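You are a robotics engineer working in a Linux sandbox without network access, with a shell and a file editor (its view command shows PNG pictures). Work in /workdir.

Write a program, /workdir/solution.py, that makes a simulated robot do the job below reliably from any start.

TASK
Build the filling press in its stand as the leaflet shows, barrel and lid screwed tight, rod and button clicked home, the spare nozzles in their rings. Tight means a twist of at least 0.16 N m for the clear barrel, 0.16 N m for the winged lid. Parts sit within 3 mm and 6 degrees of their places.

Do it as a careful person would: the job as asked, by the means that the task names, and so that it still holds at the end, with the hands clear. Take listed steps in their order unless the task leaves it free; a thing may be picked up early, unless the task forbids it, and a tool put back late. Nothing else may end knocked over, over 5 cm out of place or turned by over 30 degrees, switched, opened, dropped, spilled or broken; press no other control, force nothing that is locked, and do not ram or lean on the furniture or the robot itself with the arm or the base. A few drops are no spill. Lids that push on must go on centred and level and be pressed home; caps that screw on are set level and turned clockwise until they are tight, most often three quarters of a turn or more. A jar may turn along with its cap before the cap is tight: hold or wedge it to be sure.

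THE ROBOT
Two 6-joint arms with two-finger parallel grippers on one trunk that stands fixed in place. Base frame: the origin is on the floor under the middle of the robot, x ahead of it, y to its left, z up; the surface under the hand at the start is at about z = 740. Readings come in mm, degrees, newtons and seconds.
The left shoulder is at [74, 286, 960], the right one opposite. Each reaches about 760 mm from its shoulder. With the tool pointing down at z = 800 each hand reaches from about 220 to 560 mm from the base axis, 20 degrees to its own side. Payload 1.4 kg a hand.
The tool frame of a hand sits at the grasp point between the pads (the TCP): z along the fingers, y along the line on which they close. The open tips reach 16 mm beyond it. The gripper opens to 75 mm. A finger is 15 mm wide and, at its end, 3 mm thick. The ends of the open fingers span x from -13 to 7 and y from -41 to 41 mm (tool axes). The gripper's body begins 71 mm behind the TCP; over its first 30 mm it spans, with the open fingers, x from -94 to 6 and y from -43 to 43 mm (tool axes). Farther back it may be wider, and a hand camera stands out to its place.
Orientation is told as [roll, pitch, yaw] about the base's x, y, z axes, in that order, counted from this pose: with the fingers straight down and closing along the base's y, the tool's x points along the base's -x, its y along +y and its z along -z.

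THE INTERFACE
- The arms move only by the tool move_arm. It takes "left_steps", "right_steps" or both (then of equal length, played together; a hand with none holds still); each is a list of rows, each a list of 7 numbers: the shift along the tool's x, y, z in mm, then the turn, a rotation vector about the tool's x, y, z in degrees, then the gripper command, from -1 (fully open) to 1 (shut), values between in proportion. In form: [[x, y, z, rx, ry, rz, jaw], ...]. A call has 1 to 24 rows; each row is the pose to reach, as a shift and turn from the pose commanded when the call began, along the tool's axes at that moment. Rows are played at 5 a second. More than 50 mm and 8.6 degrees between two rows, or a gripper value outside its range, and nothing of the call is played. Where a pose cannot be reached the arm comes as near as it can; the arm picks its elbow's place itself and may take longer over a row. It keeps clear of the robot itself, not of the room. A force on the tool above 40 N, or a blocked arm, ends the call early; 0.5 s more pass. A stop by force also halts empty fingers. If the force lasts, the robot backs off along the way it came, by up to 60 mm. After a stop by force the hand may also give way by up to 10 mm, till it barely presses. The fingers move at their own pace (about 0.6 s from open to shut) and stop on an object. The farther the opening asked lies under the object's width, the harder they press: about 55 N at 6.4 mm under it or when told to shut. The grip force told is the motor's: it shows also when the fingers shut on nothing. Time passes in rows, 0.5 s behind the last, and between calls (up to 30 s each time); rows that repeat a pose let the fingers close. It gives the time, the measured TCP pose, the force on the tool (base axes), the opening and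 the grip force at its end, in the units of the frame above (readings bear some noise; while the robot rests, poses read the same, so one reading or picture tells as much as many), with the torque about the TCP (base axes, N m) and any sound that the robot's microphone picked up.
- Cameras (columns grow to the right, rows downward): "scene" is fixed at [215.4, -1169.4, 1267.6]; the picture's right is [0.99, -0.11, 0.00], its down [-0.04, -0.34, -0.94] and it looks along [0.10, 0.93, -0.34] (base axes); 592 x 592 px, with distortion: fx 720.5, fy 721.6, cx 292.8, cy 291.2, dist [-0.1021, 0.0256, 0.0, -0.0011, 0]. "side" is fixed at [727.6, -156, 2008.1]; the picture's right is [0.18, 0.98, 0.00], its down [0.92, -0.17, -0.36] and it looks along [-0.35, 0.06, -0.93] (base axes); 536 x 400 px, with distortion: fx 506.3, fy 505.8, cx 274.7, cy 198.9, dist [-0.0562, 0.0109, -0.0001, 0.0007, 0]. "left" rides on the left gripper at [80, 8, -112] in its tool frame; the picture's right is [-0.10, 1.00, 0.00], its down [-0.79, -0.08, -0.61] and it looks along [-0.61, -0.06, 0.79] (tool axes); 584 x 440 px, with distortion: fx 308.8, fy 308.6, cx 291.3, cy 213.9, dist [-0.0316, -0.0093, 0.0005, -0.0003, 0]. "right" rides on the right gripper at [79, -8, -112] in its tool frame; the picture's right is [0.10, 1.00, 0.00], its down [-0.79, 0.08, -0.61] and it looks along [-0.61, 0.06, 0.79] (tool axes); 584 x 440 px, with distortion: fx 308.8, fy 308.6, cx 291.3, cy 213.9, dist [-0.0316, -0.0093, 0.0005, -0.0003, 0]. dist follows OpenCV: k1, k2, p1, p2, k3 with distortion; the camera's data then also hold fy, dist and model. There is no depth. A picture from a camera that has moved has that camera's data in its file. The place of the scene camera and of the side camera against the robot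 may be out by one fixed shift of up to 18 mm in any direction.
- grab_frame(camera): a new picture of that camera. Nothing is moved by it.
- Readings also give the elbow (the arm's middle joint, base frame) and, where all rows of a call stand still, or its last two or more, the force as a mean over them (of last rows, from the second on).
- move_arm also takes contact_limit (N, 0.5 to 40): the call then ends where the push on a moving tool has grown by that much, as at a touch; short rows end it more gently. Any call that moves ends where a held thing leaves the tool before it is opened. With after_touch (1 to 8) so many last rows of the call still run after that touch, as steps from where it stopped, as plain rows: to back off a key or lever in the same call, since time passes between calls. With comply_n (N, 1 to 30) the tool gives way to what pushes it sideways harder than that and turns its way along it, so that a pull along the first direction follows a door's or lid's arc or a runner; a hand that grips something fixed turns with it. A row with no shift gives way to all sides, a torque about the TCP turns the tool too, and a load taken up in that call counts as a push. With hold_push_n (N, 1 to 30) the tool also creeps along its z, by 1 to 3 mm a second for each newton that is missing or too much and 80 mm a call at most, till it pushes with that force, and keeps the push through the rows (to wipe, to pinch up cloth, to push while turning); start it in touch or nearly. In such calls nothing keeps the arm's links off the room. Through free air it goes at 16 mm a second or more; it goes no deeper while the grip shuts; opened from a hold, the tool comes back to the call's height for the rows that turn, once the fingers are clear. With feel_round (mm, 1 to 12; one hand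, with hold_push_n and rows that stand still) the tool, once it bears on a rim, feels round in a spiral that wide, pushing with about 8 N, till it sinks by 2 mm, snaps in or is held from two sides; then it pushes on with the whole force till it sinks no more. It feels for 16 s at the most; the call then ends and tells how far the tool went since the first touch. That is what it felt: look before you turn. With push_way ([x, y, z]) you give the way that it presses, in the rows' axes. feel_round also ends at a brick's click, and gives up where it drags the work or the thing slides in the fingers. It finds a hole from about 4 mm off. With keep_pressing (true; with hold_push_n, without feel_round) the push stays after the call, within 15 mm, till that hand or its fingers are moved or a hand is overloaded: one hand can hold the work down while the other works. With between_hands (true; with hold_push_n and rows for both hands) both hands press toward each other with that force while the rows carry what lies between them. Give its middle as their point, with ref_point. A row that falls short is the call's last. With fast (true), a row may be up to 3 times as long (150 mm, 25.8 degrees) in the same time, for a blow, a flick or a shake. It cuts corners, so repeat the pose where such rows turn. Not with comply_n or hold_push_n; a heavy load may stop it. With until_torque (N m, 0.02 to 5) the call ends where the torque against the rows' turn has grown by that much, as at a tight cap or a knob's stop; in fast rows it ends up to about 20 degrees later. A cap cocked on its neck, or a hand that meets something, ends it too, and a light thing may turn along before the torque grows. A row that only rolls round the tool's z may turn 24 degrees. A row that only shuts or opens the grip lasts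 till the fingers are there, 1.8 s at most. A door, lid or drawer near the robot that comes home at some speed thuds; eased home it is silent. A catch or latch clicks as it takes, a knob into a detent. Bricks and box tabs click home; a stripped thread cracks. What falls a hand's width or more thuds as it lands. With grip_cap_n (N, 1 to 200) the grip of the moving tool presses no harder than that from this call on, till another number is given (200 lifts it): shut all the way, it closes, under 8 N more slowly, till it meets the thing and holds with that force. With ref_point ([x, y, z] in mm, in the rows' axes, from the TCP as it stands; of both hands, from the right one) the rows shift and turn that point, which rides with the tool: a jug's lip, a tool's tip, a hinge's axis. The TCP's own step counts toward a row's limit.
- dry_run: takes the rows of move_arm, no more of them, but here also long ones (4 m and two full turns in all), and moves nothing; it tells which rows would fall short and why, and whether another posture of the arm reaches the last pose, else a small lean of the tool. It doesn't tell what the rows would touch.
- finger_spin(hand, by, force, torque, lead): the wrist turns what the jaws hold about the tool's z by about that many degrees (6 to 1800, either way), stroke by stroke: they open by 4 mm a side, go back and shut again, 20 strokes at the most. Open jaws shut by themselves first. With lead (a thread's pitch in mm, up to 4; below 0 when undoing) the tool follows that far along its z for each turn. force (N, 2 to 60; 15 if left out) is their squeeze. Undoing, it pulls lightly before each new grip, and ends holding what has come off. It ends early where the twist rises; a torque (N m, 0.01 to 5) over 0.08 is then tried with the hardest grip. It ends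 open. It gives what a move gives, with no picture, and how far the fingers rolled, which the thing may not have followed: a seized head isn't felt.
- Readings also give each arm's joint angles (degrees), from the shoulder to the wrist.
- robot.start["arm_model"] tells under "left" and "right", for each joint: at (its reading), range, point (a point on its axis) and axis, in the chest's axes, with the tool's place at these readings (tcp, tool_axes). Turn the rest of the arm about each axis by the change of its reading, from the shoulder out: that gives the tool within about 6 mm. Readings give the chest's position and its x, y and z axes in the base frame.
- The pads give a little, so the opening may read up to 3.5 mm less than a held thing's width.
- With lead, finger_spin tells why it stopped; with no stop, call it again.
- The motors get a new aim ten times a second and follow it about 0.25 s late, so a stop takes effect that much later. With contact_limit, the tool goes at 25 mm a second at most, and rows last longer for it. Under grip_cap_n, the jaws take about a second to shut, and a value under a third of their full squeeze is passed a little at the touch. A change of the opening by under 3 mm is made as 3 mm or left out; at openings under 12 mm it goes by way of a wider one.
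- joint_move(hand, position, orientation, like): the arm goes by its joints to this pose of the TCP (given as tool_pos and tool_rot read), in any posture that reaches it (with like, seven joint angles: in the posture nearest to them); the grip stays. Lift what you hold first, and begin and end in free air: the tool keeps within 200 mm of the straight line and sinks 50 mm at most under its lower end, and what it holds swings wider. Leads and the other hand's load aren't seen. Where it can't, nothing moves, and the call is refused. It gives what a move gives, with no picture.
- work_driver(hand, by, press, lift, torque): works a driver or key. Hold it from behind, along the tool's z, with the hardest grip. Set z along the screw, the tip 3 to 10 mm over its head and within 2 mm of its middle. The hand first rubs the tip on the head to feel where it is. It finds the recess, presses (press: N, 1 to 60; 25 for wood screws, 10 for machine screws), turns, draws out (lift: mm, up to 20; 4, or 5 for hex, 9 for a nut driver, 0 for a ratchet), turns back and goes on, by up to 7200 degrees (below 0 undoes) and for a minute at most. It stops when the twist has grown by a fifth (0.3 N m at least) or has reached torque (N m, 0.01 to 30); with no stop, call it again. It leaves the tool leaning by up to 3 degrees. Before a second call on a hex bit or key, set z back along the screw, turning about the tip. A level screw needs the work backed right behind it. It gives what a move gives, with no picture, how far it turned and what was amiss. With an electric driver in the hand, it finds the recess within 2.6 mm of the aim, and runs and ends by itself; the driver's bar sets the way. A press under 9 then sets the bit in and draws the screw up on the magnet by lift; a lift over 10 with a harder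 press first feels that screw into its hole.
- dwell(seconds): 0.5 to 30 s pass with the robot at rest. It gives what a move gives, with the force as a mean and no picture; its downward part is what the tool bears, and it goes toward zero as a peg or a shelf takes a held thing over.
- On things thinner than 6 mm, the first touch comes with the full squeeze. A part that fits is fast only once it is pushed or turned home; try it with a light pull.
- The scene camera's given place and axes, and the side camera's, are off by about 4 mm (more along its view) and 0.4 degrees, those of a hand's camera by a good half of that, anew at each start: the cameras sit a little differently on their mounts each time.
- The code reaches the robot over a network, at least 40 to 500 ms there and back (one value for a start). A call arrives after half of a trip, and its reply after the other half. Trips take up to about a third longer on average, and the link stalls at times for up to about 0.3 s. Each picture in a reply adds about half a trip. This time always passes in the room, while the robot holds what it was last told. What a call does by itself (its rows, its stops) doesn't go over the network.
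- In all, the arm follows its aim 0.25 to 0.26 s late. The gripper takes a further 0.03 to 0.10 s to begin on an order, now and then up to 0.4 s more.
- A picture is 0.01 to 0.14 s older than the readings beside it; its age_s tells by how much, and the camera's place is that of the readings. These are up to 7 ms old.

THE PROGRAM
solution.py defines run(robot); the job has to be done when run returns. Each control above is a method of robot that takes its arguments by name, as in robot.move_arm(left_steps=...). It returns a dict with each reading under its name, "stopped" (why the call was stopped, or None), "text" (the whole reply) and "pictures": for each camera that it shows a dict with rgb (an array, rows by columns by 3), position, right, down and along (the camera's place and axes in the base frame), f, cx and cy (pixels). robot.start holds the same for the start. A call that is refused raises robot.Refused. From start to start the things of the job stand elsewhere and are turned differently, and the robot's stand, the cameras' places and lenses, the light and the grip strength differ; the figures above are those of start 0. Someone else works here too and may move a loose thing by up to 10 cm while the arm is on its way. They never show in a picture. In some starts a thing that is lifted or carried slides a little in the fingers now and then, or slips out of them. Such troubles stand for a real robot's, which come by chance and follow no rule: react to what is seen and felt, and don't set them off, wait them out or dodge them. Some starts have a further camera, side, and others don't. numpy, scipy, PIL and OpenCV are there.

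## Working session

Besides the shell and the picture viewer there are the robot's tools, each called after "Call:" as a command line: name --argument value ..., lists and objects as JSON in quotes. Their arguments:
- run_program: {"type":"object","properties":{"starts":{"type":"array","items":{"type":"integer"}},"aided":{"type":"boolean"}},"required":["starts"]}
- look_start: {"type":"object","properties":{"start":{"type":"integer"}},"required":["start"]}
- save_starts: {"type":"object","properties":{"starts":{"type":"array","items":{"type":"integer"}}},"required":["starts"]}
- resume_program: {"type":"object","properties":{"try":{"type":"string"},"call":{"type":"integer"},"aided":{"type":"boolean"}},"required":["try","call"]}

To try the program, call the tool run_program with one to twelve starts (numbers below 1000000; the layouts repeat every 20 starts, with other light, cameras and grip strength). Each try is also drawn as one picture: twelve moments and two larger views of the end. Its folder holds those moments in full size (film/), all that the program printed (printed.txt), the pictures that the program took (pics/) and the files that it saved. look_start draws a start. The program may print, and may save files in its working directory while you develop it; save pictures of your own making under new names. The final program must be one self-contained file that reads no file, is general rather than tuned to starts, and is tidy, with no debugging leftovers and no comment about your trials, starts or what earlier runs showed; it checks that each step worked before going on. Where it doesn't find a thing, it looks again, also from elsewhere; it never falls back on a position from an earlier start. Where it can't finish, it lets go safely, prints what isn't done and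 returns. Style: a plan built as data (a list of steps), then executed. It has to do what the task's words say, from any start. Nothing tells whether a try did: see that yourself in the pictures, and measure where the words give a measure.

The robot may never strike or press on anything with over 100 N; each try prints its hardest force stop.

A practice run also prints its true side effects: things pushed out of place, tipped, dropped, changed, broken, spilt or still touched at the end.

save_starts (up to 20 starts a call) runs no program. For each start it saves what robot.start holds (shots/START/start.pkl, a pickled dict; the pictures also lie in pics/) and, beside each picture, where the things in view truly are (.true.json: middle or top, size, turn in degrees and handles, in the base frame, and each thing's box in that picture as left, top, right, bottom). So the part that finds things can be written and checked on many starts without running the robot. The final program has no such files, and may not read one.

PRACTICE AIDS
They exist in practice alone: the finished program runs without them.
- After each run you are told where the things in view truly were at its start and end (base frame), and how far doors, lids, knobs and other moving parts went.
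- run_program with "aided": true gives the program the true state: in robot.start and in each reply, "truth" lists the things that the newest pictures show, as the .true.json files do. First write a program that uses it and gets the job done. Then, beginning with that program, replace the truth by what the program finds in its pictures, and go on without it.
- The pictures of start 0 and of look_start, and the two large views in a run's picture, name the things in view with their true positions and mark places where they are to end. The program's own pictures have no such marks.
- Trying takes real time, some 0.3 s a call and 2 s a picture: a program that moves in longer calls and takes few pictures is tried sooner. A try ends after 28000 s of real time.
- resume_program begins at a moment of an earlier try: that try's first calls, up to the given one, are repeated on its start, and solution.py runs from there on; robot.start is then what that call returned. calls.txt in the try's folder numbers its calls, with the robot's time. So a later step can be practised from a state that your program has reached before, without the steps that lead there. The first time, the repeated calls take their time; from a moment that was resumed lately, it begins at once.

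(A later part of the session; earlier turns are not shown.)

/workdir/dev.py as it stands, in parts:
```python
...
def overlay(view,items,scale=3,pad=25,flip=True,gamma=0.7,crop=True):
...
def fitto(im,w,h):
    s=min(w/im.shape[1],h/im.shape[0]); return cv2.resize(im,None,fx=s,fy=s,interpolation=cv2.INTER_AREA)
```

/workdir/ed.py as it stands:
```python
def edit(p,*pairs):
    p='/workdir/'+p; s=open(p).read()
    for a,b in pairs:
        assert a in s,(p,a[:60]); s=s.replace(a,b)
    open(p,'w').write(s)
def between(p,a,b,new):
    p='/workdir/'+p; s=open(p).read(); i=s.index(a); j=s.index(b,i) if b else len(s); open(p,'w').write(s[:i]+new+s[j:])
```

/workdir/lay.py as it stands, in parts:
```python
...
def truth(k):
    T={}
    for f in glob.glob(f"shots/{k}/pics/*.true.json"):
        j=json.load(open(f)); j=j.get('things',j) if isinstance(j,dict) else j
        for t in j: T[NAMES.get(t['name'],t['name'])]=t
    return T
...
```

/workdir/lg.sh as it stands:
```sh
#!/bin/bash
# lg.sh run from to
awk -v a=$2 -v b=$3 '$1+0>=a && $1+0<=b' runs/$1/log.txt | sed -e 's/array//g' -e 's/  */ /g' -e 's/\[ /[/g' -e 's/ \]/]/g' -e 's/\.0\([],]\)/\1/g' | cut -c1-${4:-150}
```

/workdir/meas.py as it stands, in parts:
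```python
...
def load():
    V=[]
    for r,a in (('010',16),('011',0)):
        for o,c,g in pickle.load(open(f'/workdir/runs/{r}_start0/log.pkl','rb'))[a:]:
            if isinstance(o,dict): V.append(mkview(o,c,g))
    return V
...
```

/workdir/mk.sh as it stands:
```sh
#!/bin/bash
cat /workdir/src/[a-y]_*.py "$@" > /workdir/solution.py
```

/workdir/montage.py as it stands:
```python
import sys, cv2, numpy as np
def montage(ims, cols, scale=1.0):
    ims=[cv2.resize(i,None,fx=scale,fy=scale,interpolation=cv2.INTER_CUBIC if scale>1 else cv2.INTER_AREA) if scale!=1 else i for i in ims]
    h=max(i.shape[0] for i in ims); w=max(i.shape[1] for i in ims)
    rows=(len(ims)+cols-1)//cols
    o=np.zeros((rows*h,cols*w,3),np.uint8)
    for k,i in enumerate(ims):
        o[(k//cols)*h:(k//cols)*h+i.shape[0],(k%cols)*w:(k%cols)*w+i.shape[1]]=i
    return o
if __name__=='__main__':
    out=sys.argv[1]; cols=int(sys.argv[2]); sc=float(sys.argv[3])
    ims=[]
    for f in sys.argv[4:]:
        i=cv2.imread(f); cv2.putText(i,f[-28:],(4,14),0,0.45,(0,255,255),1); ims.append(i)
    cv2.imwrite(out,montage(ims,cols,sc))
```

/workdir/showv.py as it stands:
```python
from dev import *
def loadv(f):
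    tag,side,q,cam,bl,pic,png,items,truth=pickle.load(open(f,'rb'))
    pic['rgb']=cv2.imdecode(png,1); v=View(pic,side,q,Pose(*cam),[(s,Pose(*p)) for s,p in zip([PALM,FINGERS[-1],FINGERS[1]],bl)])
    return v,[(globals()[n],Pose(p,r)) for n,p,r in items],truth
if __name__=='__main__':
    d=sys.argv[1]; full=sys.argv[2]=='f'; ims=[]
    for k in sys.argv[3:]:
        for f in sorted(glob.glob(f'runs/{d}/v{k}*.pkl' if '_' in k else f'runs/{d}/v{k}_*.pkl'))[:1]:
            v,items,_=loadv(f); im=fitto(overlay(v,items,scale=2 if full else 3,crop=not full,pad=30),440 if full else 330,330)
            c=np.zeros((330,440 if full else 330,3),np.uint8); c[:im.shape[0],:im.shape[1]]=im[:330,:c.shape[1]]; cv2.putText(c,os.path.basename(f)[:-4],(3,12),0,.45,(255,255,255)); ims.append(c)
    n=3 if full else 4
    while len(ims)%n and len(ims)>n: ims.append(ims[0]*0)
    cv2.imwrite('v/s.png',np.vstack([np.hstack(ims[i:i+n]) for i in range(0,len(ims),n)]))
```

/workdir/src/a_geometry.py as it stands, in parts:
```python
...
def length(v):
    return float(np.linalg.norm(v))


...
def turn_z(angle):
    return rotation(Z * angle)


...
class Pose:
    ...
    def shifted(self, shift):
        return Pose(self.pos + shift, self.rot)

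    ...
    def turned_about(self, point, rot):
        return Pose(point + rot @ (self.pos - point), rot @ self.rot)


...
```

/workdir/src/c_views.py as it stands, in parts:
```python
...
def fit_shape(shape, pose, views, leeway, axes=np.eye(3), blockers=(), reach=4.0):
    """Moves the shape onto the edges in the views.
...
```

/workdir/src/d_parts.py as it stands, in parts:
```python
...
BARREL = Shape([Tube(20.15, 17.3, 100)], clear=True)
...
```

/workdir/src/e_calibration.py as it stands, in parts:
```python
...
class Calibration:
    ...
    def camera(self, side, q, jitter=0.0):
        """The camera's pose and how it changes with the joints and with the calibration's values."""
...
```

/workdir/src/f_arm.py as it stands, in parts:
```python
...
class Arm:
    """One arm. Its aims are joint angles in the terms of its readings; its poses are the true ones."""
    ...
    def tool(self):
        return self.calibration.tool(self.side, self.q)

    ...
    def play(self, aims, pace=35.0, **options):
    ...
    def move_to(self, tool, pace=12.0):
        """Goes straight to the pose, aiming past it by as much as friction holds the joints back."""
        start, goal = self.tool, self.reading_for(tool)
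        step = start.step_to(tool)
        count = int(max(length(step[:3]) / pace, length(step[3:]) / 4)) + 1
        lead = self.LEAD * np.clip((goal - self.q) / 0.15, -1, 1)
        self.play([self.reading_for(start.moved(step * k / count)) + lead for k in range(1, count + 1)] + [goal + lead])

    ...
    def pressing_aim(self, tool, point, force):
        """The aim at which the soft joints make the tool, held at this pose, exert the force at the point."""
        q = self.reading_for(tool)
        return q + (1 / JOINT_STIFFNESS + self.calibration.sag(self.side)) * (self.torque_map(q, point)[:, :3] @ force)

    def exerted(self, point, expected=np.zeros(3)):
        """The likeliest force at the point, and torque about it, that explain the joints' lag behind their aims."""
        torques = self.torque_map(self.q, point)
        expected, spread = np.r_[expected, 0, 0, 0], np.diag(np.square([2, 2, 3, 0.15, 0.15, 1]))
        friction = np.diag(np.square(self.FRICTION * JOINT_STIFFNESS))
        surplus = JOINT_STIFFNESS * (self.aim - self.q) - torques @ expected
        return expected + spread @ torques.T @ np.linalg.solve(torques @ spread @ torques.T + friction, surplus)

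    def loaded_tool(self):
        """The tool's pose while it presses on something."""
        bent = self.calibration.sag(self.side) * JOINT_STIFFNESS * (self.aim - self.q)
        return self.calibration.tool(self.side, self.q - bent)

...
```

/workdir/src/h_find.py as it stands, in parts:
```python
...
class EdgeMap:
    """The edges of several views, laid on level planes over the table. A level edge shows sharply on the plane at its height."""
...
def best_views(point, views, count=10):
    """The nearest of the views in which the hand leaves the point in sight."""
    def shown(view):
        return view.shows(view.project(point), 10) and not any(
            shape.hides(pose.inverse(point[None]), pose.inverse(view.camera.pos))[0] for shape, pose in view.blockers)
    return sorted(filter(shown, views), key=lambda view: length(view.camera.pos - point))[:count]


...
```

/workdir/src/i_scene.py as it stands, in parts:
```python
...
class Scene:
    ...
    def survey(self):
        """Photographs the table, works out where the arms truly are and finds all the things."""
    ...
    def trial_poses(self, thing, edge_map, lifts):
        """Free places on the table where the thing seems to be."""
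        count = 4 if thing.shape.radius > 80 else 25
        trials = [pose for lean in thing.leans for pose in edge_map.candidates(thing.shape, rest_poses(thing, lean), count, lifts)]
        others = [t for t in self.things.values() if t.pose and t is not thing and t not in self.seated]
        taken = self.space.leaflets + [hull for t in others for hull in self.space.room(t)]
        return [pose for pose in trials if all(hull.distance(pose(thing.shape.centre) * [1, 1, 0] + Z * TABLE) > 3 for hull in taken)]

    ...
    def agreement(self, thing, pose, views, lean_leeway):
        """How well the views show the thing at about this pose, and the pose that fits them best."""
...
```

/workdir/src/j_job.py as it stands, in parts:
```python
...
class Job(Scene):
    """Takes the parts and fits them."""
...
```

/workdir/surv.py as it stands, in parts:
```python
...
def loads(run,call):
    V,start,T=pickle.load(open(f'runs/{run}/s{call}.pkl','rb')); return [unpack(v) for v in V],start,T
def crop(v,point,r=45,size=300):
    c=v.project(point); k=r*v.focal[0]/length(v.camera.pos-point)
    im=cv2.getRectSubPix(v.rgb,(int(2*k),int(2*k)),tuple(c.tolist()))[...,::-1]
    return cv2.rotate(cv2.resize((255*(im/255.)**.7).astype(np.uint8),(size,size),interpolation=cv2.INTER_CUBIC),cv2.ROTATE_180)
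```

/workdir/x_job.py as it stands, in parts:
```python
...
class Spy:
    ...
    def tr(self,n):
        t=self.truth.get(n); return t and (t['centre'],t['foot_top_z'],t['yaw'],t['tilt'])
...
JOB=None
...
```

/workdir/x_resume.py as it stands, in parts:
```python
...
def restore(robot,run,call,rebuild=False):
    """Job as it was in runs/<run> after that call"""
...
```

View /workdir/start0/pics/000_side.png

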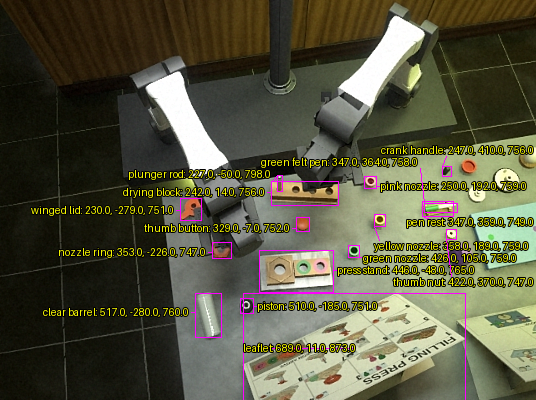

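```bash
cd /workdir && ./lg.sh 029_start0 177 300 190; echo; ./lg.sh 029_start3 177 330 170 | head -70
```

```text
177 measure stand 0.72 505 [-0.28 -0.55 3.44 -0.16 0.04 0.28]
177 check yellow nozzle 0.84 146 [-0.36 -0.03 1.37 -0.77 -0.27 -0.17]
177 truth ([443, -89, 782], [763, 801], -26, 0)
177 ===== set_in barrel
177 take barrel right tilt -45 70 False [567.4 -276.7 760.55] ('relay', ([325., -300., 740.]), np.True_)
181 measure barrel 0.72 372 [1.33 0.71 -0.62 -0.03 0.26 -0.28]
187 grip [-0.83 1.07 -0.49 -0.14 0.01 0.08] 39.9
190 in hand 0.77 372 [2.38 0.55 1.05 -0.02 0.33 -0.09]
194 in hand 0.83 372 [-0.54 -0.1 0.92 0.09 0.37 0.34]
196 put down [-0.91 -0.13 3.07 -0.09 0.45 -0.21]
198 take barrel right tilt 8 70 False [323.79 -300.18 740.] to goal
201 measure barrel 0.85 372 [-0.74 -1.03 2.91 0.03 -0.02 -6.01]
206 grip [0.46 0.28 0.08 -0.02 -0.16 0.12] 40.0
209 in hand 0.83 349 [-0.22 -0.1 0.4 0.6 -0.34 -0.33]
212 in hand 0.82 348 [0.01 0.04 0.26 0.04 0.11 -0.02]
212 measure stand 0.76 1121 [0.67 0.1 2.5 0.03 0.09 -0.73]
218 over at [-0.2 -0.3 15.6] lean [0.1 0.1] yaw -0.1 F [0.1 -0.1 0.5]
219 touch at [0. 0.9 7.7] lean [0.1 0.2] yaw 0.1 F [0.2 -0.1 -1.2]
220 down at [0.2 1.1 7.6] lean [0. 0.1] yaw 0.1 F [0.1 -0. -2.9]
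225 measure stand 0.76 1116 [0.42 0.22 1.79 0.04 -0.03 -0.67]
225 check barrel 0.88 360 [-0.27 0.12 1.64 0.17 0.24 1.54]
225 truth ([442, -88, 843], [793, 893], 93, 0)
225 ===== try_thread lid
225 take lid right tilt -30 2.5 False [229.71 -282.43 740.] ('relay', ([325., -250., 740.]), np.True_)
228 measure lid 0.84 304 [3.07 0.52 -0.5 0.01 0.03 -0.05]
231 grip [-1.16 0.69 0.52 -0.08 0.36 -0.07] 48.0
234 in hand 0.72 279 [1.4 1.36 0.78 0.74 0.7 -2.37]
237 in hand 0.8 284 [0.08 -0.04 0.1 0.45 0.45 -0.66]
239 >> the right forearm leant on something, up to 7 N
239 put down [0.01 0.9 6.55 0.13 -0.15 -0.08]
240 >> the right forearm leant on something, up to 7 N
241 >> the right forearm leant on something, up to 7 N
241 take lid right tilt 8 2.5 False [325.02 -249.08 740.] to goal
244 measure lid 0.87 366 [7.14 3.35 -0.85 -0.05 0.06 0.43]
244 take lid right tilt 8 2.5 False [332.15 -245.73 740.] to goal
247 measure lid 0.83 369 [-0.45 0.25 -1.17 -0.03 0.07 0.4]
251 grip [1.26 0.22 0.54 0.26 -0.15 0.07] 47.4
254 in hand 0.77 348 [-0.96 1.1 0.14 0.03 0.55 0.38]
257 in hand 0.81 348 [-0.24 0.06 0.36 -0.11 -0.19 -0.14]
257 measure stand 0.78 1301 [-1.14 -0.31 2.39 0.07 0.12 0.51]
261 over at [4.8 -7.9 13.6] lean [0.2 0.2] yaw -45.2 F [0.1 -0.3 0.7]
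262 touch at [3.8 -7.3 10.1] lean [0.1 0.1] yaw -45.2 F [0.4 0.2 -1.1]
266 over at [-1.4 -1. 15.5] lean [0. 0.1] yaw -45.3 F [-0.2 0.4 0.2]
267 touch at [1.1 -1.7 10.5] lean [-0.4 -0.1] yaw -45.1 F [0.2 0.2 -1.9]
268 rocked at [2.1 -3.3 6.4] lean [-0.4 -0.] yaw -45.0 F [-0.2 -0.2 -2.]
269 down at [2. -3.8 6.4] lean [-0.1 0.1] yaw -45.0 F [0. 0.1 -2.9]
271 shaken down at [1.2 -5.1 6.6] lean [-0. 0.2] yaw -45.1 F [-0. 0.4 -4.6]
271 thread takes True ([442, -88, 843], [793, 893], 93, 0)
275 >> stops so far: 1, the hardest at 40 N
275 >> stopped in row 12 (right hand): the force on the tool passed its limit at 40 N (the readings are from after the stop); the commanded pose is now the measured one
275 TROUBLE the right arm did not get there: stopped in row 12 (right hand): the force on the tool passed its limit at 40 N (the readings are from after the stop); the commanded pose is now 
276 >> stops so far: 1, the hardest at 40 N
277 >> stops so far: 1, the hardest at 40 N
278 >> stops so far: 1, the hardest at 40 N
279 >> stops so far: 2, the hardest at 46 N
279 >> stopped in row 6 (right hand): the force on the tool passed its limit at 46 N (the readings are from after the stop); the commanded pose is now the measured one
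279 TROUBLE the right arm did not get there: stopped in row 6 (right hand): the force on the tool passed its limit at 46 N (the readings are from after the stop); the commanded pose is now t
280 >> stops so far: 2, the hardest at 46 N
281 >> stops so far: 2, the hardest at 46 N
282 >> stops so far: 2, the hardest at 46 N
283 >> stops so far: 2, the hardest at 46 N
284 >> stops so far: 2, the hardest at 46 N
285 wider 0.41 0.32 [5.35 2.38 -1.94 0.19 12.32 -0.47]
285 in hand 0.32 349 [-0.27 0.11 0.06 -0.17 0.27 -0.19]
286 >> stops so far: 2, the hardest at 46 N
287 >> stops so far: 2, the hardest at 46 N
287 put down [6.25 1.73 21.75 0.4 -0.66 -0.15]
288 >> stops so far: 2, the hardest at 46 N
289 >> stops so far: 2, the hardest at 46 N
289 truth ([331, -244, 793], [742, 843], -122, 76)
289 ===== screw_tight barrel
289 stroke right 8 70
290 >> stops so far: 2, the hardest at 46 N
291 >> stops so far: 2, the hardest at 46 N
292 measure stand 0.52 1469 [0.81 -0.64 1.76 0.04 0.14 -0.09]
292 measure stand 0.52 1469 [0.83 -0.7 1.86 0.03 0.14 -0.1]
293 >> stops so far: 2, the hardest at 46 N
294 >> stops so far: 2, the hardest at 46 N
295 >> stops so far: 2, the hardest at 46 N
297 >> stops so far: 2, the hardest at 46 N
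298 >> stops so far: 2, the hardest at 46 N
299 >> stops so far: 2, the hardest at 46 N

178 in hand 0.89 318 [0.14 -0.02 -0.22 0.03 0.04 -0.15]
178 measure stand 0.79 368 [1.21 -0.34 1.31 -0.16 0.26 0.08]
184 over at [0.4 -1.5 9.2] lean [-0.3 0.] yaw 0.0 F [-0.2 0.4 1.2]
185 touch at [1.3 -2. 6.3] lean [-0.1 -0.2] yaw 0.0 F [1. -0.2 -2.9]
186 rocked at [0.6 0.1 0.1] lean [-0.1 -0.4] yaw -0.3 F [-0.3 -0. -2.2]
187 down at [0.8 0.1 0.2] lean [0.1 -0.4] yaw -0.3 F [0. -0.5 -3.3]
192 measure stand 0.85 503 [0.29 0.43 1.66 -0.03 0.23 0.16]
192 check ring 0.92 323 [-0.4 -0.15 -0.19 -0.12 0.54 -0.38]
192 truth ([528, 112, 791], [784, 799], -167, 0)
192 ===== set_in yellow nozzle
192 take yellow nozzle left tilt 15 26.5 False [350.96 10.39 740.] to goal
195 measure yellow nozzle 0.89 168 [-0.77 0.34 2.17 -0.03 0.12 0.01]
200 grip [1.29 -0.19 1.43 -0.13 -0.05 0.08] 25.6
203 in hand 0.8 140 [-0.4 -0.17 1.14 -0. 0.33 0.01]
206 in hand 0.84 140 [-0.58 0.05 0.71 -0.11 -0.24 0.12]
206 measure stand 0.86 918 [-0.02 0.67 0.77 -0.05 0.12 0.17]
213 down at [0.8 -1.2 15.6] lean [-0.4 -0.1] yaw -0.1 F [0.3 -0. -1.3]
217 measure stand 0.86 871 [-0.65 -1.1 1.04 -0.03 0.11 -0.18]
217 check yellow nozzle 0.89 148 [-0.63 -0.04 1.19 -0.14 -1.06 0.12]
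217 truth ([527, 111, 782], [763, 801], -146, 0)
217 ===== set_in barrel
217 take barrel right tilt -45 70 False [671.88 -191.25 760.55] ('relay', ([300., -50., 740.]), np.True_)
221 measure barrel 0.7 367 [-0.6 0.4 -2.53 -0.02 0.16 -0.74]
227 grip [-0.06 -0.59 -0.63 0.07 0.02 0.04] 40.0
230 in hand 0.7 372 [0.42 0.91 1.42 -0.15 0.15 -0.63]
233 in hand 0.75 372 [0.4 -0.06 0.46 -0. 0.28 -0.]
235 put down [-0.52 0.29 3.81 -0.04 0.67 -0.16]
237 take barrel left tilt 15 70 False [299.09 -49.71 740.] to goal
241 measure barrel 0.81 372 [-1.53 -0.63 2.98 -0.35 0.21 0.22]
246 grip [0.02 0.4 -0.7 0.09 -0.05 0.03] 40.0
249 in hand 0.81 333 [0.03 -0.76 -0.3 0.3 -0.68 -0.3]
252 in hand 0.82 331 [-0.2 0.04 0.76 0.01 -0.55 -0.01]
252 measure stand 0.82 1002 [-0.1 0.49 0.85 -0.03 0.05 0.1]
257 over at [0. 0.2 17.4] lean [0.2 0.] yaw 0.3 F [-0.2 0.1 0.5]
258 touch at [-0.1 0.1 8.3] lean [0.2 -0.1] yaw 0.1 F [0. -0. -0.9]
259 down at [-0.6 0.4 8.5] lean [0.2 -0.1] yaw 0.1 F [-0.3 -0.2 -3.1]
264 measure stand 0.77 999 [-0.15 0.07 1.08 -0. 0.08 -0.16]
264 check barrel 0.82 345 [0.09 0.35 1.02 -0.22 0.11 3.88]
264 truth ([528, 112, 843], [793, 893], -2, 0)
264 ===== try_thread lid
264 take lid left tilt 30 2.5 False [316.11 -177.75 740.] to goal
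267 measure lid 0.77 366 [-0.92 -0.7 0.77 -0. 0.14 -0.11]
272 grip [0.11 0.66 -0.49 0.06 0.11 0.05] 47.9
275 in hand 0.74 302 [0.2 -0.43 -0.97 0.34 0.3 -0.71]
278 in hand 0.8 302 [0.09 -0.04 -0.02 0.06 0.06 -0.4]
278 measure stand 0.73 912 [1.37 0.74 0.33 -0.06 0.18 -0.17]
284 over at [-0.8 10. 15.5] lean [-0.2 0.] yaw 60.2 F [0.4 -0.2 -0.8]
285 touch at [0.4 10.9 11.7] lean [0.3 0.1] yaw 59.8 F [1. -0.5 -2.]
288 over at [-0.5 -0.8 15.3] lean [-0.4 0.] yaw 60.0 F [0.3 -0.3 -0.]
289 touch at [0.8 2.2 10.5] lean [0.3 -0.1] yaw 60.1 F [1. -0.4 -2.3]
290 rocked at [0.5 0.3 5.9] lean [-0.7 -0.3] yaw 59.9 F [-0.1 -0.2 -2.1]
291 down at [0.3 0. 6.7] lean [-0.1 -0.4] yaw 60.0 F [0.1 -0.5 -3.2]
293 shaken down at [0.9 0.5 6.5] lean [-0.1 -0.4] yaw 59.9 F [-0. -0.3 -4.7]
293 thread takes True ([528, 112, 843], [793, 893], -2, 0)
299 wider 0.82 0.38 [2.28 0.06 -2.49 0.03 15.67 1.09]
299 in hand 0.82 301 [2.28 0.06 -2.49 0.03 15.67 1.09]
302 put down [46.02 -46.95 96.36 -13.81 -13.31 2.2]
304 truth ([363, -137, 856], [844, 867], 111, 0)
304 ===== screw_tight barrel
304 stroke left 22 50
307 measure stand 0.36 893 [0.14 -0.13 -0.3 0.03 0.03 0.48]
307 measure stand 0.36 895 [0.08 -0.25 0.03 0.02 0.02 0.54]
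326 locate stand 6
326 find stand [0.61 0.34 0.3] None ([516, 73, 765], [740, 790], -107, 0)
```

```bash
cd /workdir && ./lg.sh 029_start5 170 420 170 | head -90; ./lg.sh 029_start6 0 300 170 | head -30
```

```text
170 down at [-0.4 -0.8 17.2] lean [-0.1 -0.1] yaw -0.1 F [0.4 -0.4 -1.7]
174 measure stand 0.84 784 [0.37 0.71 1.73 -0.09 0.18 -0.08]
174 check yellow nozzle 0.82 130 [-0.05 -0.05 0.48 -0.33 -0.26 2.34]
174 truth ([578, 24, 782], [763, 801], -30, 0)
174 ===== set_in barrel
174 take barrel left tilt -60 50 False [405.8 1.97 760.55] ('relay', ([475., 100., 740.]), np.True_)
177 measure barrel 0.68 372 [0.52 -1.78 0.81 0.04 0.26 0.33]
181 grip [-0.14 -0.12 -0.21 0.06 0.09 -0.06] 39.9
184 in hand 0.72 372 [0.22 0.05 -1.42 -0.02 0.05 -0.13]
188 wider 0.68 0.68 [1.13 0. 0.4 -0.03 0.71 -0.09]
188 in hand 0.68 372 [1.09 -0. 0.41 -0.01 0.69 -0.1]
190 put down [-0.35 -0.44 1.32 -0.3 0.16 0.06]
192 take barrel left tilt 30 70 False [474.63 99.5 740.] to goal
196 measure barrel 0.82 336 [-3.7 -2.09 1.02 -0.34 -0.1 0.12]
201 grip [0.92 -0.38 0.68 -0.23 -0.34 0.] 39.9
204 in hand 0.73 346 [-0.42 -0.66 1.5 0.01 -0.3 -0.02]
207 in hand 0.74 346 [-0.05 -0.03 0.04 -0.03 -0.02 0.07]
207 measure stand 0.86 871 [-0.89 -0.77 1.27 -0.05 0.11 -0.31]
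213 over at [-0.9 -0.1 16.8] lean [-0.1 -0.1] yaw 0.1 F [-0.2 -0.2 0.5]
214 touch at [-0.3 -0.8 6.8] lean [-0. 0.1] yaw 0.1 F [0.3 -0.2 -1.3]
215 down at [-0.5 -0.7 6.4] lean [0.1 -0.] yaw 0.1 F [-0.1 -0.1 -2.9]
220 measure stand 0.79 838 [0.2 0.03 0.82 -0.05 0.06 0.38]
220 check barrel 0.72 330 [0.24 0.82 0.37 0.36 0.28 5.91]
220 truth ([577, 24, 843], [793, 893], 75, 180)
220 ===== try_thread lid
220 take lid left tilt 37 2.5 False [380.48 -97.76 740.] to goal
223 measure lid 0.82 353 [-1.03 -1.53 0.83 -0.07 0.18 0.18]
227 grip [0.5 -0.67 0.38 -0.12 0.01 0.07] 47.9
230 in hand 0.88 295 [-0.24 -0.21 -0.12 0.32 0.56 -0.23]
233 in hand 0.86 294 [0.12 -0.13 -0.1 0.38 0.21 0.19]
233 measure stand 0.75 709 [1.62 1.4 0.56 -0.15 -0.04 -0.09]
239 over at [4.9 7.6 14.9] lean [-0.4 0.] yaw 89.9 F [0.3 -0.2 -0.1]
240 touch at [6.3 9.2 12.] lean [0.4 -0.4] yaw 89.8 F [1. -0.5 -1.8]
244 over at [0.3 -1.1 14.4] lean [-0.1 0.] yaw -89.9 F [0. 0.2 -0.4]
245 touch at [2.4 4.5 10.8] lean [1.2 -0.7] yaw -89.9 F [0.2 0.1 -1.7]
246 rocked at [1.8 -1. 10.6] lean [0.1 -0.3] yaw 89.7 F [0.2 0.2 -3.4]
247 rocked at [0.3 -1.6 1.1] lean [-0.9 -0.2] yaw -90.0 F [-0.8 0.3 -1.6]
248 down at [1.5 0.2 -0.6] lean [0. -0.5] yaw -90.0 F [-0.8 0.1 -2.4]
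248 thread takes False ([577, 24, 843], [793, 893], 75, 180)
254 in hand 0.83 294 [0.09 0.1 -0.14 -0.15 0.65 -0.17]
256 put down [-0.03 -1.07 0.56 -0.13 -0.03 0.16]
258 truth ([356, -30, 784], [772, 796], 148, 1)
258 ===== set_in barrel
258 take barrel right tilt -60 30 True [570.25 35.58 890.] ('relay', ([396.32, -84.04, 760.55]), np.False_)
262 measure barrel 0.8 230 [0.02 2.7 0.5 0. 0.18 5.99]
267 grip [0.14 -0.18 -0.71 -0.14 -0.02 0.04] 40.0
270 wider 0.59 0.57 [-0.88 1.52 -3.25 -0.02 -7.82 0.07]
270 in hand 0.57 321 [-0.49 1.28 -0.79 0.1 -1.03 -0.7]
274 wider 0.34 0.56 [2.24 0.83 -7.41 -0.19 -11.97 0.65]
274 in hand 0.56 319 [-0.79 0.35 1.43 0.09 1.36 -0.59]
276 put down [1.31 -0.92 3.61 -0.84 -0.66 -0.01]
278 take barrel right tilt 70 70 False [397.74 -85.1 760.55] ('relay', ([575., 175., 740.]), np.True_)
282 measure barrel 0.46 372 [-2.52 5.32 3.6 -0.08 -0.05 -0.24]
302 locate barrel 6
302 find barrel [0.59 0.4 0.37] None ([428, -135, 763], [732, 794], -143, 87)
376 locate barrel 24
376 find barrel [0.59 0.53 0.52] None ([428, -135, 763], [732, 794], -143, 87)
376 TROUBLE the barrel is nowhere to be seen
380 take barrel right tilt 70 70 False [397.74 -85.1 760.55] ('relay', ([575., 175., 740.]), np.True_)
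383 measure barrel 0.45 372 [-2.49 5.32 3.93 -0.06 -0.04 -0.15]
403 locate barrel 6
403 find barrel [0.59 0.53 0.53] None ([428, -135, 763], [732, 794], -143, 87)
75 survey 24
75 find stand [0.81 0. 0.] (([524.39, 63.16, 763.5]), 0) ([531, 63, 765], [740, 790], -77, 0)
75 find block [0.84 0.66 0.53] (([368.63, 219.87, 756.]), 1) ([381, 212, 756], [740, 772], -88, 0)
75 find ring [0.9 0.68 0.39] (([406.07, 86.02, 747.5]), 0) ([416, 78, 747], [740, 755], -99, 0)
75 find lid [0.85 0.25 0.] (([386.52, -111.17, 751.5]), 0) ([393, -119, 751], [740, 763], -8, 0)
75 find button [0.91 0.66 0.47] (([436.1 , 413.29, 751.5]), 0) ([453, 405, 752], [740, 765], 167, 0)
75 find piston [0.84 0.77 0.49] (([629.94, 174.76, 751.35]), 0) ([642, 162, 751], [740, 763], 14, 0)
75 find barrel [0.62 0.38 0.36] None ([573, -102, 760], [740, 781], -17, 90)
75 find green nozzle [0.9 0.4 0.29] (([373.45, 378.24, 759.]), 0) ([390, 371, 759], [740, 778], -22, 0)
75 find pink nozzle [0.91 0.33 0.] (([403.2 , -1.22, 759.]), 0) ([412, -10, 759], [740, 778], 67, 0)
75 find yellow nozzle [0.91 0. 0.] (([430.82, 236.75, 759.]), 0) ([444, 228, 759], [740, 778], -115, 0)
75 find rod [0.83 0.53 0.51] (([372.31, 154.15, 796.36]), 0) ([383, 146, 798], [744, 852], -88, 0)
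95 locate barrel 6
95 find barrel [0.64 0.56 0.55] None ([573, -102, 760], [740, 781], -17, 90)
169 locate barrel 24
169 find barrel [0.52 0.4 0.4] None ([573, -102, 760], [740, 781], -17, 90)
```

```bash
cd /workdir && cp x_e1.py bak/x_e1_barrelmarks.py && cat > x_e1.py <<'EOF'
def T(tag):
    SPY.grab_frame(camera='scene')
    print(tag,*[(n,SPY.tr(n)[1][0],SPY.tr(n)[2]) for n in ('lid','barrel','ring')])
def run(robot):
    j=restore(robot,'029_start0',271)
    a=j.holder; T('start')
    a.play([a.q]); T('relaxed')
    start=a.tool; axis=(start*a.load.pose).pos
    done=0
    for k in range(6):
        for ang in (done+7,done+15):
            a.move_to(start.turned_about(axis,turn_z(ang)).shifted(Z*ang/120),pace=3)
        done+=15
        T(f'turned {done}')
        t=start.turned_about(axis,turn_z(done)).shifted(Z*done/120)
        a.move_to(t.shifted(Z*4),pace=2); T('  lifted %.1f'%(a.tool.pos[2]-start.pos[2]))
        a.move_to(t,pace=2)
EOF
./mk.sh x_job.py x_resume.py x_e1.py; sed -n 268,275p runs/029_start0/calls.txt | cut -c1-100; ls runs/029_start0/st27*.pkl; python3 -c "
from lay import *
print([truth(k)['barrel']['yaw'] for k in range(20)])"
```

```text
268 404.8 s move_arm
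269 405.8 s move_arm
270 410.2 s move_arm
271 411.3 s move_arm
272 412.1 s move_arm
273 413.5 s move_arm
274 415.6 s move_arm
275 419.0 s move_arm
runs/029_start0/st271.pkl
runs/029_start0/st275.pkl
runs/029_start0/st276.pkl
runs/029_start0/st277.pkl
runs/029_start0/st278.pkl
runs/029_start0/st279.pkl
[-174.0, -110.0, 148.0, -172.0, 178.0, -10.0, -17.0, -174.0, -165.0, 5.0, 81.0, -170.0, 109.0, -93.0, -162.0, -49.0, -121.0, 59.0, 130.0, 143.0]
```

Call:
resume_program --try "029_start0" --call 271 --aided true

```text
start 0: the program ran to its end; ended at 449 s after 39 calls; force stops 0; side effects: fp lid is still touched; picture: runs/030_start0/film.png
truly, at the start (base frame, mm): press stand middle [446.0, -48.0, 765.0], turned 84.0 degrees; nozzle ring middle [353.0, -226.0, 747.0], turned -128.0 degrees; pink nozzle middle [250.0, 192.0, 759.0], turned -4.0 degrees; yellow nozzle middle [358.0, 189.0, 759.0], turned 24.0 degrees; green nozzle middle [426.0, 105.0, 759.0], turned -93.0 degrees; piston middle [510.0, -185.0, 751.0], turned -85.0 degrees; clear barrel middle [517.0, -280.0, 760.0], turned -174.0 degrees; plunger rod middle [227.0, -50.0, 798.0], turned -103.0 degrees; winged lid middle [230.0, -279.0, 751.0], turned 124.0 degrees; thumb button middle [329.0, -7.0, 752.0], turned 128.0 degrees; drying block middle [242.0, 14.0, 756.0], turned -103.0 degrees; green felt pen middle [347.0, 364.0, 758.0], turned -90.0 degrees; leaflet middle [689.0, 11.0, 873.0], turned -76.0 degrees; pen rest middle [347.0, 359.0, 749.0], turned -90.0 degrees; thumb nut middle [422.0, 370.0, 747.0], turned -90.0 degrees; crank handle middle [247.0, 410.0, 756.0], turned -90.0 degrees
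truly, at the end (base frame, mm): press stand middle [439.0, -46.0, 765.0], turned 117.0 degrees; nozzle ring middle [456.0, -82.0, 793.0], turned -62.0 degrees; pink nozzle middle [412.0, 8.0, 779.0], turned 145.0 degrees; yellow nozzle middle [456.0, -82.0, 783.0], turned 12.0 degrees; green nozzle middle [431.0, -30.0, 779.0], turned -93.0 degrees; piston middle [510.0, -185.0, 751.0], turned -85.0 degrees; clear barrel middle [453.0, -83.0, 845.0], turned 130.0 degrees; plunger rod middle [227.0, -50.0, 798.0], turned -103.0 degrees; winged lid middle [450.0, -84.0, 902.0], turned -51.0 degrees; thumb button middle [329.0, -7.0, 752.0], turned 128.0 degrees; crank handle middle [247.0, 410.0, 756.0], turned -90.0 degrees; rubber chuck middle [247.0, 475.0, 750.0], turned -90.0 degrees; small wheel middle [327.0, 475.0, 754.0], turned -90.0 degrees; leaflet middle [689.0, 11.0, 873.0], turned -76.0 degrees; green felt pen middle [347.0, 364.0, 758.0], turned -90.0 degrees; drying block middle [242.0, 14.0, 756.0], turned -103.0 degrees
start ('lid', 888.0, -141.0) ('barrel', 793.0, 93.0) ('ring', 784.0, -96.0)
relaxed ('lid', 888.0, -140.0) ('barrel', 793.0, 93.0) ('ring', 784.0, -96.0)
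turned 15 ('lid', 888.0, -129.0) ('barrel', 793.0, 101.0) ('ring', 784.0, -90.0)
  lifted 0.2 ('lid', 888.0, -128.0) ('barrel', 793.0, 102.0) ('ring', 784.0, -90.0)
turned 30 ('lid', 889.0, -115.0) ('barrel', 794.0, 116.0) ('ring', 785.0, -76.0)
  lifted 1.0 ('lid', 889.0, -114.0) ('barrel', 794.0, 117.0) ('ring', 785.0, -75.0)
turned 45 ('lid', 888.0, -100.0) ('barrel', 794.0, 131.0) ('ring', 784.0, -61.0)
  lifted 1.2 ('lid', 889.0, -98.0) ('barrel', 793.0, 131.0) ('ring', 784.0, -61.0)
turned 60 ('lid', 891.0, -81.0) ('barrel', 793.0, 131.0) ('ring', 784.0, -61.0)
  lifted 3.1 ('lid', 891.0, -81.0) ('barrel', 793.0, 130.0) ('ring', 784.0, -61.0)
turned 75 ('lid', 889.0, -66.0) ('barrel', 793.0, 130.0) ('ring', 784.0, -61.0)
  lifted 3.7 ('lid', 892.0, -66.0) ('barrel', 793.0, 130.0) ('ring', 784.0, -62.0)
turned 90 ('lid', 890.0, -51.0) ('barrel', 793.0, 130.0) ('ring', 784.0, -62.0)
  lifted 5.3 ('lid', 893.0, -51.0) ('barrel', 793.0, 130.0) ('ring', 784.0, -62.0)
```

```bash
cd /workdir && cat > x_e1.py <<'EOF'
def T(tag):
    SPY.grab_frame(camera='scene')
    a=JOB.holder
    print(tag,*[(SPY.tr(n)[1][0],SPY.tr(n)[2]) for n in ('lid','barrel','ring','stand')],a and a.exerted((a.tool*a.load.pose).pos)[[2,5]].round(2))
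def run(robot):
    j=restore(robot,'029_start0',271)
    a=j.holder; T('start')
    start=a.loaded_tool(); axis=(start*a.load.pose).pos
    def go(a0,a1,f):
        a.play([a.pressing_aim(start.turned_about(axis,turn_z(g)).shifted(Z*g/120),axis,Z*f) for g in np.linspace(a0,a1,2+int(abs(a1-a0)/3))[1:]]); T(f'{a1} f {f}')
    go(0,-30,-3); go(-30,-60,-3); go(-60,-30,0); go(-30,-10,0); go(-10,0,0); go(0,6,0); go(6,12,0); go(12,18,0); go(18,18,2); go(18,18,4)
    a.move_to(a.tool.shifted(Z*8),pace=2); T('lift')
EOF
./mk.sh x_job.py x_resume.py x_e1.py
```

```text
(no output)
```

Call:
resume_program --try "029_start0" --call 271 --aided true

```text
start 0: the program ran to its end; ended at 434 s after 23 calls; force stops 0; side effects: fp lid is still touched; picture: runs/031_start0/film.png
truly, at the start (base frame, mm): press stand middle [446.0, -48.0, 765.0], turned 84.0 degrees; nozzle ring middle [353.0, -226.0, 747.0], turned -128.0 degrees; pink nozzle middle [250.0, 192.0, 759.0], turned -4.0 degrees; yellow nozzle middle [358.0, 189.0, 759.0], turned 24.0 degrees; green nozzle middle [426.0, 105.0, 759.0], turned -93.0 degrees; piston middle [510.0, -185.0, 751.0], turned -85.0 degrees; clear barrel middle [517.0, -280.0, 760.0], turned -174.0 degrees; plunger rod middle [227.0, -50.0, 798.0], turned -103.0 degrees; winged lid middle [230.0, -279.0, 751.0], turned 124.0 degrees; thumb button middle [329.0, -7.0, 752.0], turned 128.0 degrees; drying block middle [242.0, 14.0, 756.0], turned -103.0 degrees; green felt pen middle [347.0, 364.0, 758.0], turned -90.0 degrees; leaflet middle [689.0, 11.0, 873.0], turned -76.0 degrees; pen rest middle [347.0, 359.0, 749.0], turned -90.0 degrees; thumb nut middle [422.0, 370.0, 747.0], turned -90.0 degrees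; crank handle middle [247.0, 410.0, 756.0], turned -90.0 degrees
truly, at the end (base frame, mm): press stand middle [446.0, -48.0, 765.0], turned 84.0 degrees; nozzle ring middle [442.0, -88.0, 791.0], turned -93.0 degrees; pink nozzle middle [452.0, 13.0, 779.0], turned 121.0 degrees; yellow nozzle middle [442.0, -88.0, 782.0], turned -20.0 degrees; green nozzle middle [447.0, -30.0, 779.0], turned -123.0 degrees; piston middle [510.0, -185.0, 751.0], turned -85.0 degrees; clear barrel middle [442.0, -88.0, 843.0], turned 91.0 degrees; plunger rod middle [227.0, -50.0, 798.0], turned -103.0 degrees; winged lid middle [449.0, -87.0, 917.0], turned -123.0 degrees; thumb button middle [329.0, -7.0, 752.0], turned 128.0 degrees; crank handle middle [247.0, 410.0, 756.0], turned -90.0 degrees; rubber chuck middle [247.0, 475.0, 750.0], turned -90.0 degrees; small wheel middle [327.0, 475.0, 754.0], turned -90.0 degrees; leaflet middle [689.0, 11.0, 873.0], turned -76.0 degrees; green felt pen middle [347.0, 364.0, 758.0], turned -90.0 degrees; drive wheel middle [302.0, 570.0, 753.0], turned -90.0 degrees
start (888.0, -141.0) (793.0, 93.0) (784.0, -96.0) (740.0, 84.0) [-4.14  0.  ]
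-30 f -3 (888.0, -170.0) (793.0, 79.0) (784.0, -97.0) (740.0, 84.0) [-2.31 -0.07]
-60 f -3 (887.0, 160.0) (793.0, 64.0) (784.0, -97.0) (740.0, 84.0) [-2.38 -0.1 ]
-30 f 0 (888.0, -171.0) (793.0, 81.0) (784.0, -93.0) (740.0, 84.0) [-0.05  0.1 ]
-10 f 0 (888.0, -151.0) (793.0, 89.0) (784.0, -93.0) (740.0, 84.0) [-0.05  0.09]
0 f 0 (888.0, -141.0) (793.0, 92.0) (784.0, -93.0) (740.0, 84.0) [0.08 0.13]
6 f 0 (888.0, -135.0) (793.0, 92.0) (784.0, -93.0) (740.0, 84.0) [-0.13  0.03]
12 f 0 (888.0, -129.0) (793.0, 92.0) (784.0, -93.0) (740.0, 84.0) [-0.07  0.05]
18 f 0 (888.0, -123.0) (793.0, 92.0) (784.0, -93.0) (740.0, 84.0) [-0.15  0.07]
18 f 2 (891.0, -123.0) (793.0, 92.0) (784.0, -93.0) (740.0, 84.0) [1.   0.04]
18 f 4 (897.0, -123.0) (793.0, 91.0) (784.0, -93.0) (740.0, 84.0) [1.44 0.02]
lift (905.0, -123.0) (793.0, 91.0) (784.0, -93.0) (740.0, 84.0) [ 0.05 -0.01]
```

```bash
cd /workdir && python3 - <<'EOF'
from ed import *
between('x_e1.py',"    go(0,-30","    a.move_to(a.tool","    go(0,-14,-3); go(-14,0,0); go(0,6,0); go(6,12,0); go(12,12,2); go(12,-30,-3); go(-30,0,-3); go(0,6,-3); go(6,12,-3); go(12,18,-3); go(18,18,2); go(18,18,4)\n")
EOF
./mk.sh x_job.py x_resume.py x_e1.py
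```

```text
(no output)
```

Call:
resume_program --try "029_start0" --call 271 --aided true

```text
start 0: the program ran to its end; ended at 435 s after 27 calls; force stops 0; side effects: fp lid is still touched; picture: runs/032_start0/film.png
truly, at the start (base frame, mm): press stand middle [446.0, -48.0, 765.0], turned 84.0 degrees; nozzle ring middle [353.0, -226.0, 747.0], turned -128.0 degrees; pink nozzle middle [250.0, 192.0, 759.0], turned -4.0 degrees; yellow nozzle middle [358.0, 189.0, 759.0], turned 24.0 degrees; green nozzle middle [426.0, 105.0, 759.0], turned -93.0 degrees; piston middle [510.0, -185.0, 751.0], turned -85.0 degrees; clear barrel middle [517.0, -280.0, 760.0], turned -174.0 degrees; plunger rod middle [227.0, -50.0, 798.0], turned -103.0 degrees; winged lid middle [230.0, -279.0, 751.0], turned 124.0 degrees; thumb button middle [329.0, -7.0, 752.0], turned 128.0 degrees; drying block middle [242.0, 14.0, 756.0], turned -103.0 degrees; green felt pen middle [347.0, 364.0, 758.0], turned -90.0 degrees; leaflet middle [689.0, 11.0, 873.0], turned -76.0 degrees; pen rest middle [347.0, 359.0, 749.0], turned -90.0 degrees; thumb nut middle [422.0, 370.0, 747.0], turned -90.0 degrees; crank handle middle [247.0, 410.0, 756.0], turned -90.0 degrees
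truly, at the end (base frame, mm): press stand middle [446.0, -49.0, 765.0], turned 85.0 degrees; nozzle ring middle [443.0, -88.0, 791.0], turned -94.0 degrees; pink nozzle middle [452.0, 13.0, 779.0], turned 121.0 degrees; yellow nozzle middle [443.0, -88.0, 782.0], turned -20.0 degrees; green nozzle middle [447.0, -30.0, 779.0], turned -123.0 degrees; piston middle [510.0, -185.0, 751.0], turned -85.0 degrees; clear barrel middle [443.0, -88.0, 843.0], turned 84.0 degrees; plunger rod middle [227.0, -50.0, 798.0], turned -103.0 degrees; winged lid middle [449.0, -86.0, 918.0], turned -123.0 degrees; thumb button middle [329.0, -7.0, 752.0], turned 128.0 degrees; crank handle middle [247.0, 410.0, 756.0], turned -90.0 degrees; rubber chuck middle [247.0, 475.0, 750.0], turned -90.0 degrees; small wheel middle [327.0, 475.0, 754.0], turned -90.0 degrees; leaflet middle [689.0, 11.0, 873.0], turned -76.0 degrees; green felt pen middle [347.0, 364.0, 758.0], turned -90.0 degrees; drive wheel middle [302.0, 570.0, 753.0], turned -90.0 degrees
start (888.0, -141.0) (793.0, 93.0) (784.0, -96.0) (740.0, 84.0) [-4.14  0.  ]
-14 f -3 (888.0, -154.0) (793.0, 86.0) (784.0, -97.0) (740.0, 84.0) [-2.32 -0.12]
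0 f 0 (888.0, -141.0) (793.0, 95.0) (784.0, -93.0) (740.0, 84.0) [0.01 0.06]
6 f 0 (888.0, -135.0) (793.0, 97.0) (784.0, -93.0) (740.0, 84.0) [-0.06  0.06]
12 f 0 (888.0, -131.0) (793.0, 99.0) (784.0, -92.0) (740.0, 84.0) [0.01 0.37]
12 f 2 (888.0, -131.0) (793.0, 99.0) (784.0, -92.0) (740.0, 85.0) [1.73 0.36]
-30 f -3 (888.0, -170.0) (793.0, 77.0) (784.0, -98.0) (740.0, 85.0) [-2.35 -0.09]
0 f -3 (887.0, -142.0) (793.0, 84.0) (784.0, -94.0) (740.0, 85.0) [-2.24  0.13]
6 f -3 (887.0, -136.0) (793.0, 84.0) (784.0, -94.0) (740.0, 85.0) [-2.29  0.12]
12 f -3 (887.0, -129.0) (793.0, 84.0) (784.0, -94.0) (740.0, 85.0) [-2.25  0.12]
18 f -3 (887.0, -123.0) (793.0, 84.0) (784.0, -94.0) (740.0, 85.0) [-2.24  0.04]
18 f 2 (888.0, -123.0) (793.0, 84.0) (784.0, -94.0) (740.0, 85.0) [1.72 0.06]
18 f 4 (896.0, -123.0) (793.0, 84.0) (784.0, -94.0) (740.0, 85.0) [1.41 0.01]
lift (906.0, -123.0) (793.0, 84.0) (784.0, -94.0) (740.0, 85.0) [-0.1   0.01]
```

```bash
cd /workdir && cat dev.py t19.py; ls runs/029_start6/*.pkl | head; grep -h "find barrel" runs/02[1-9]*/log.txt | cut -c1-60 | sed -e 's/array//g' | head -30
```

```text
import glob,pickle,os,sys
_src=''.join(open(f).read() for f in sorted(glob.glob('/workdir/src/[a-y]_*.py')))
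exec(compile(_src,'sol','exec'))
from montage import montage
np.set_printoptions(linewidth=200,suppress=True,precision=2)
def overlay(view,items,scale=3,pad=25,flip=True,gamma=0.7,crop=True):
    pts=[view.project(p(shown_edges(s,p,view,[i for i in items if i[0] is not s or i[1] is not p])[:,:3])) for s,p in items]
    a=np.concatenate(pts) if crop else np.zeros((0,2))
    if len(a): lo=np.maximum(a.min(0)-pad,0).astype(int); hi=np.minimum(a.max(0)+pad,view.size).astype(int)
    else: lo=np.zeros(2,int); hi=view.size
    im=view.rgb[lo[1]:hi[1],lo[0]:hi[0],::-1]; im=(255*(im/255.)**gamma).astype(np.uint8)
    im=cv2.resize(im,None,fx=scale,fy=scale,interpolation=cv2.INTER_CUBIC)
    for k,P in enumerate(pts):
        for u in P:
            c=tuple(np.round(((u-lo)+.5)*scale-.5).astype(int).tolist()); cv2.circle(im,c,1 if scale>=3 else 0,[(255,0,0),(255,255,0),(255,0,255),(0,255,255)][k%4],-1)
    return cv2.rotate(im,cv2.ROTATE_180) if flip else im
def fitto(im,w,h):
    s=min(w/im.shape[1],h/im.shape[0]); return cv2.resize(im,None,fx=s,fy=s,interpolation=cv2.INTER_AREA)
from showv import *
models={'old':Shape([cylinder(20,0,100)],clear=True),'both':Shape([cylinder(20,0,100)],marks=[circle_points(17.3,z) for z in (0,100)],clear=True),'near':Shape([Tube(20,17.3,100)],clear=True),'o2':Shape([Tube(20.15,17.3,100)],clear=True)}
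fs=[f for d in ('021_start0','021_start1','021_start3','021_start5') for f in sorted(glob.glob(f'runs/{d}/v*.pkl'))]
rng=np.random.default_rng(0); res={k:[] for k in models}
for f in fs:
    if not('barrel' in f or 'hand' in f): continue
    raw=pickle.load(open(f,'rb'))
    if raw[7][0][0]!='BARREL': continue
    v,items,tr=loadv(f); p=items[0][1]
    if fit_shape(models['old'],p,[v],(1,1,1,1,1,1)).match<0.5: continue
    line=f[9:-4].ljust(30)
    for k,m in models.items():
        out=[]
        for t in range(6):
            q=p.shifted(rng.normal(size=3)*[2,2,.7]); fit=search_shape(m,[q],v,(3,3,1.5,.3,.3,3)); out.append((fit.match,*fit.pose(Z*50)))
        out=np.array(out); d=out[:,1:].mean(0)-p(Z*50); res[k].append((out[:,0].mean(),out[:,1:].std(0).sum()))
        line+=f' | {out[:,0].mean():.2f} sd{out[:,1:].std(0).sum():4.1f} d{length(d):4.1f}'
    print(line)
for k in res: print(k,np.mean(res[k],0))
runs/029_start6/s169.pkl
runs/029_start6/s75.pkl
runs/029_start6/s95.pkl
75   find barrel 0.74 (([ 517.31, -283.4 ,  760.4 ]), 9
75   find barrel 0.74 (([ 501.72, -147.23,  760.4 ]), 9
516   find barrel 0.7 None ([546.0, -162.0, 761.0], [732.0, 
590   find barrel 0.6 None ([546.0, -162.0, 761.0], [732.0, 
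617   find barrel 0.7 None ([546.0, -162.0, 761.0], [732.0, 
691   find barrel 0.6 None ([546.0, -162.0, 761.0], [732.0, 
718   find barrel 0.7 None ([546.0, -162.0, 761.0], [732.0, 
792   find barrel 0.6 None ([546.0, -162.0, 761.0], [732.0, 
819   find barrel 0.7 None ([546.0, -162.0, 761.0], [732.0, 
893   find barrel 0.6 (([ 543.97, -162.82,  760.4 ]), 9
75   find barrel 0.73 (([ 622.86, -198.33,  760.4 ]), 9
75   find barrel 0.75 (([357.06,  10.02, 760.4 ]), 90) 
541   find barrel [0.78 0.57 0.54] (([357.08,  10.01, 7
311   find barrel [0.77 0.62 0.4 ] (([ 517.29, -283.43,
450   find barrel [0.78 0.57 0.54] (([357.08,  10.01, 7
189   find barrel [0.77 0.62 0.4 ] (([ 517.29, -283.43,
75   find barrel [0.7  0.48 0.45] (([ 517.52, -282.84, 
75   find barrel [0.66 0.35 0.35] (([ 623.04, -198.71, 
75   find barrel [0.75 0.53 0.5 ] (([356.41,  10.4 , 76
302   find barrel [0.59 0.4  0.37] None ([428.0, -135.0, 763
376   find barrel [0.59 0.53 0.52] None ([428.0, -135.0, 763
403   find barrel [0.59 0.53 0.53] None ([428.0, -135.0, 763
477   find barrel [0.58 0.5  0.48] None ([428.0, -135.0, 763
504   find barrel [0.58 0.48 0.39] None ([428.0, -135.0, 763
578   find barrel [0.59 0.52 0.5 ] None ([428.0, -135.0, 763
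605   find barrel [0.6  0.53 0.52] None ([428.0, -135.0, 763
679   find barrel [0.57 0.57 0.52] None ([428.0, -135.0, 763
706   find barrel [0.6  0.48 0.39] None ([428.0, -135.0, 763
780   find barrel [0.6  0.59 0.48] None ([428.0, -135.0, 763
807   find barrel [0.6  0.52 0.39] None ([428.0, -135.0, 763
```

```bash
cd /workdir && cat > t20.py <<'EOF'
from surv import *
def job_from(run,call=75):
    V,start,T=loads(run,call)
    class R: pass
    r=R(); r.start=start
    import builtins
    g=globals(); import dev
    dev.log=lambda *a,**k:None
    class S: 
        def tr(s,n): return None
    dev.SPY=S()
    j=Job(r); j.look_from=lambda p:V
    ta=Arm.take_aim; Arm.take_aim=lambda s:None; j.locate=lambda *a:None
    j.survey(); Arm.take_aim=ta
    return j,V,T
if __name__=='__main__':
    j,V,T=job_from(sys.argv[1]); b=j.things['barrel']
    em=EdgeMap(V); res=sorted([j.agreement(b,p,V,0.3) for p in j.trial_poses(b,em,(-1,0,1))],key=lambda r:-r[0])
    print([round(r[0],2) for r in res[:4]]); P=res[0][1]; ims=[]
    for v in best_views(P(BARREL.centre),V,8):
        f=fit_shape(BARREL,P,[v],(1,1,1,.2,.2,1),reach=3); print(round(f.match,2),f.count,round(length(v.camera.pos-P.pos)))
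        im=fitto(overlay(v,[],crop=False,scale=1),10,10)
        ims.append(np.vstack([crop(v,P(BARREL.centre),65,300),cv2.resize(overlay(v,[(BARREL,f.pose)],scale=4,pad=12),(300,300))]))
    cv2.imwrite('v/s.png',np.hstack(ims[:4]))
EOF
time python3 t20.py 029_start6
```

```text
[0.68, 0.37, 0.37, 0.37]
0.77 372 387
0.63 372 428
0.5 315 441
0.7 372 462
0.88 372 452
0.76 372 462
0.43 372 489
0.73 372 505
real	0m56.792s
user	1m0.975s
sys	0m2.561s
```

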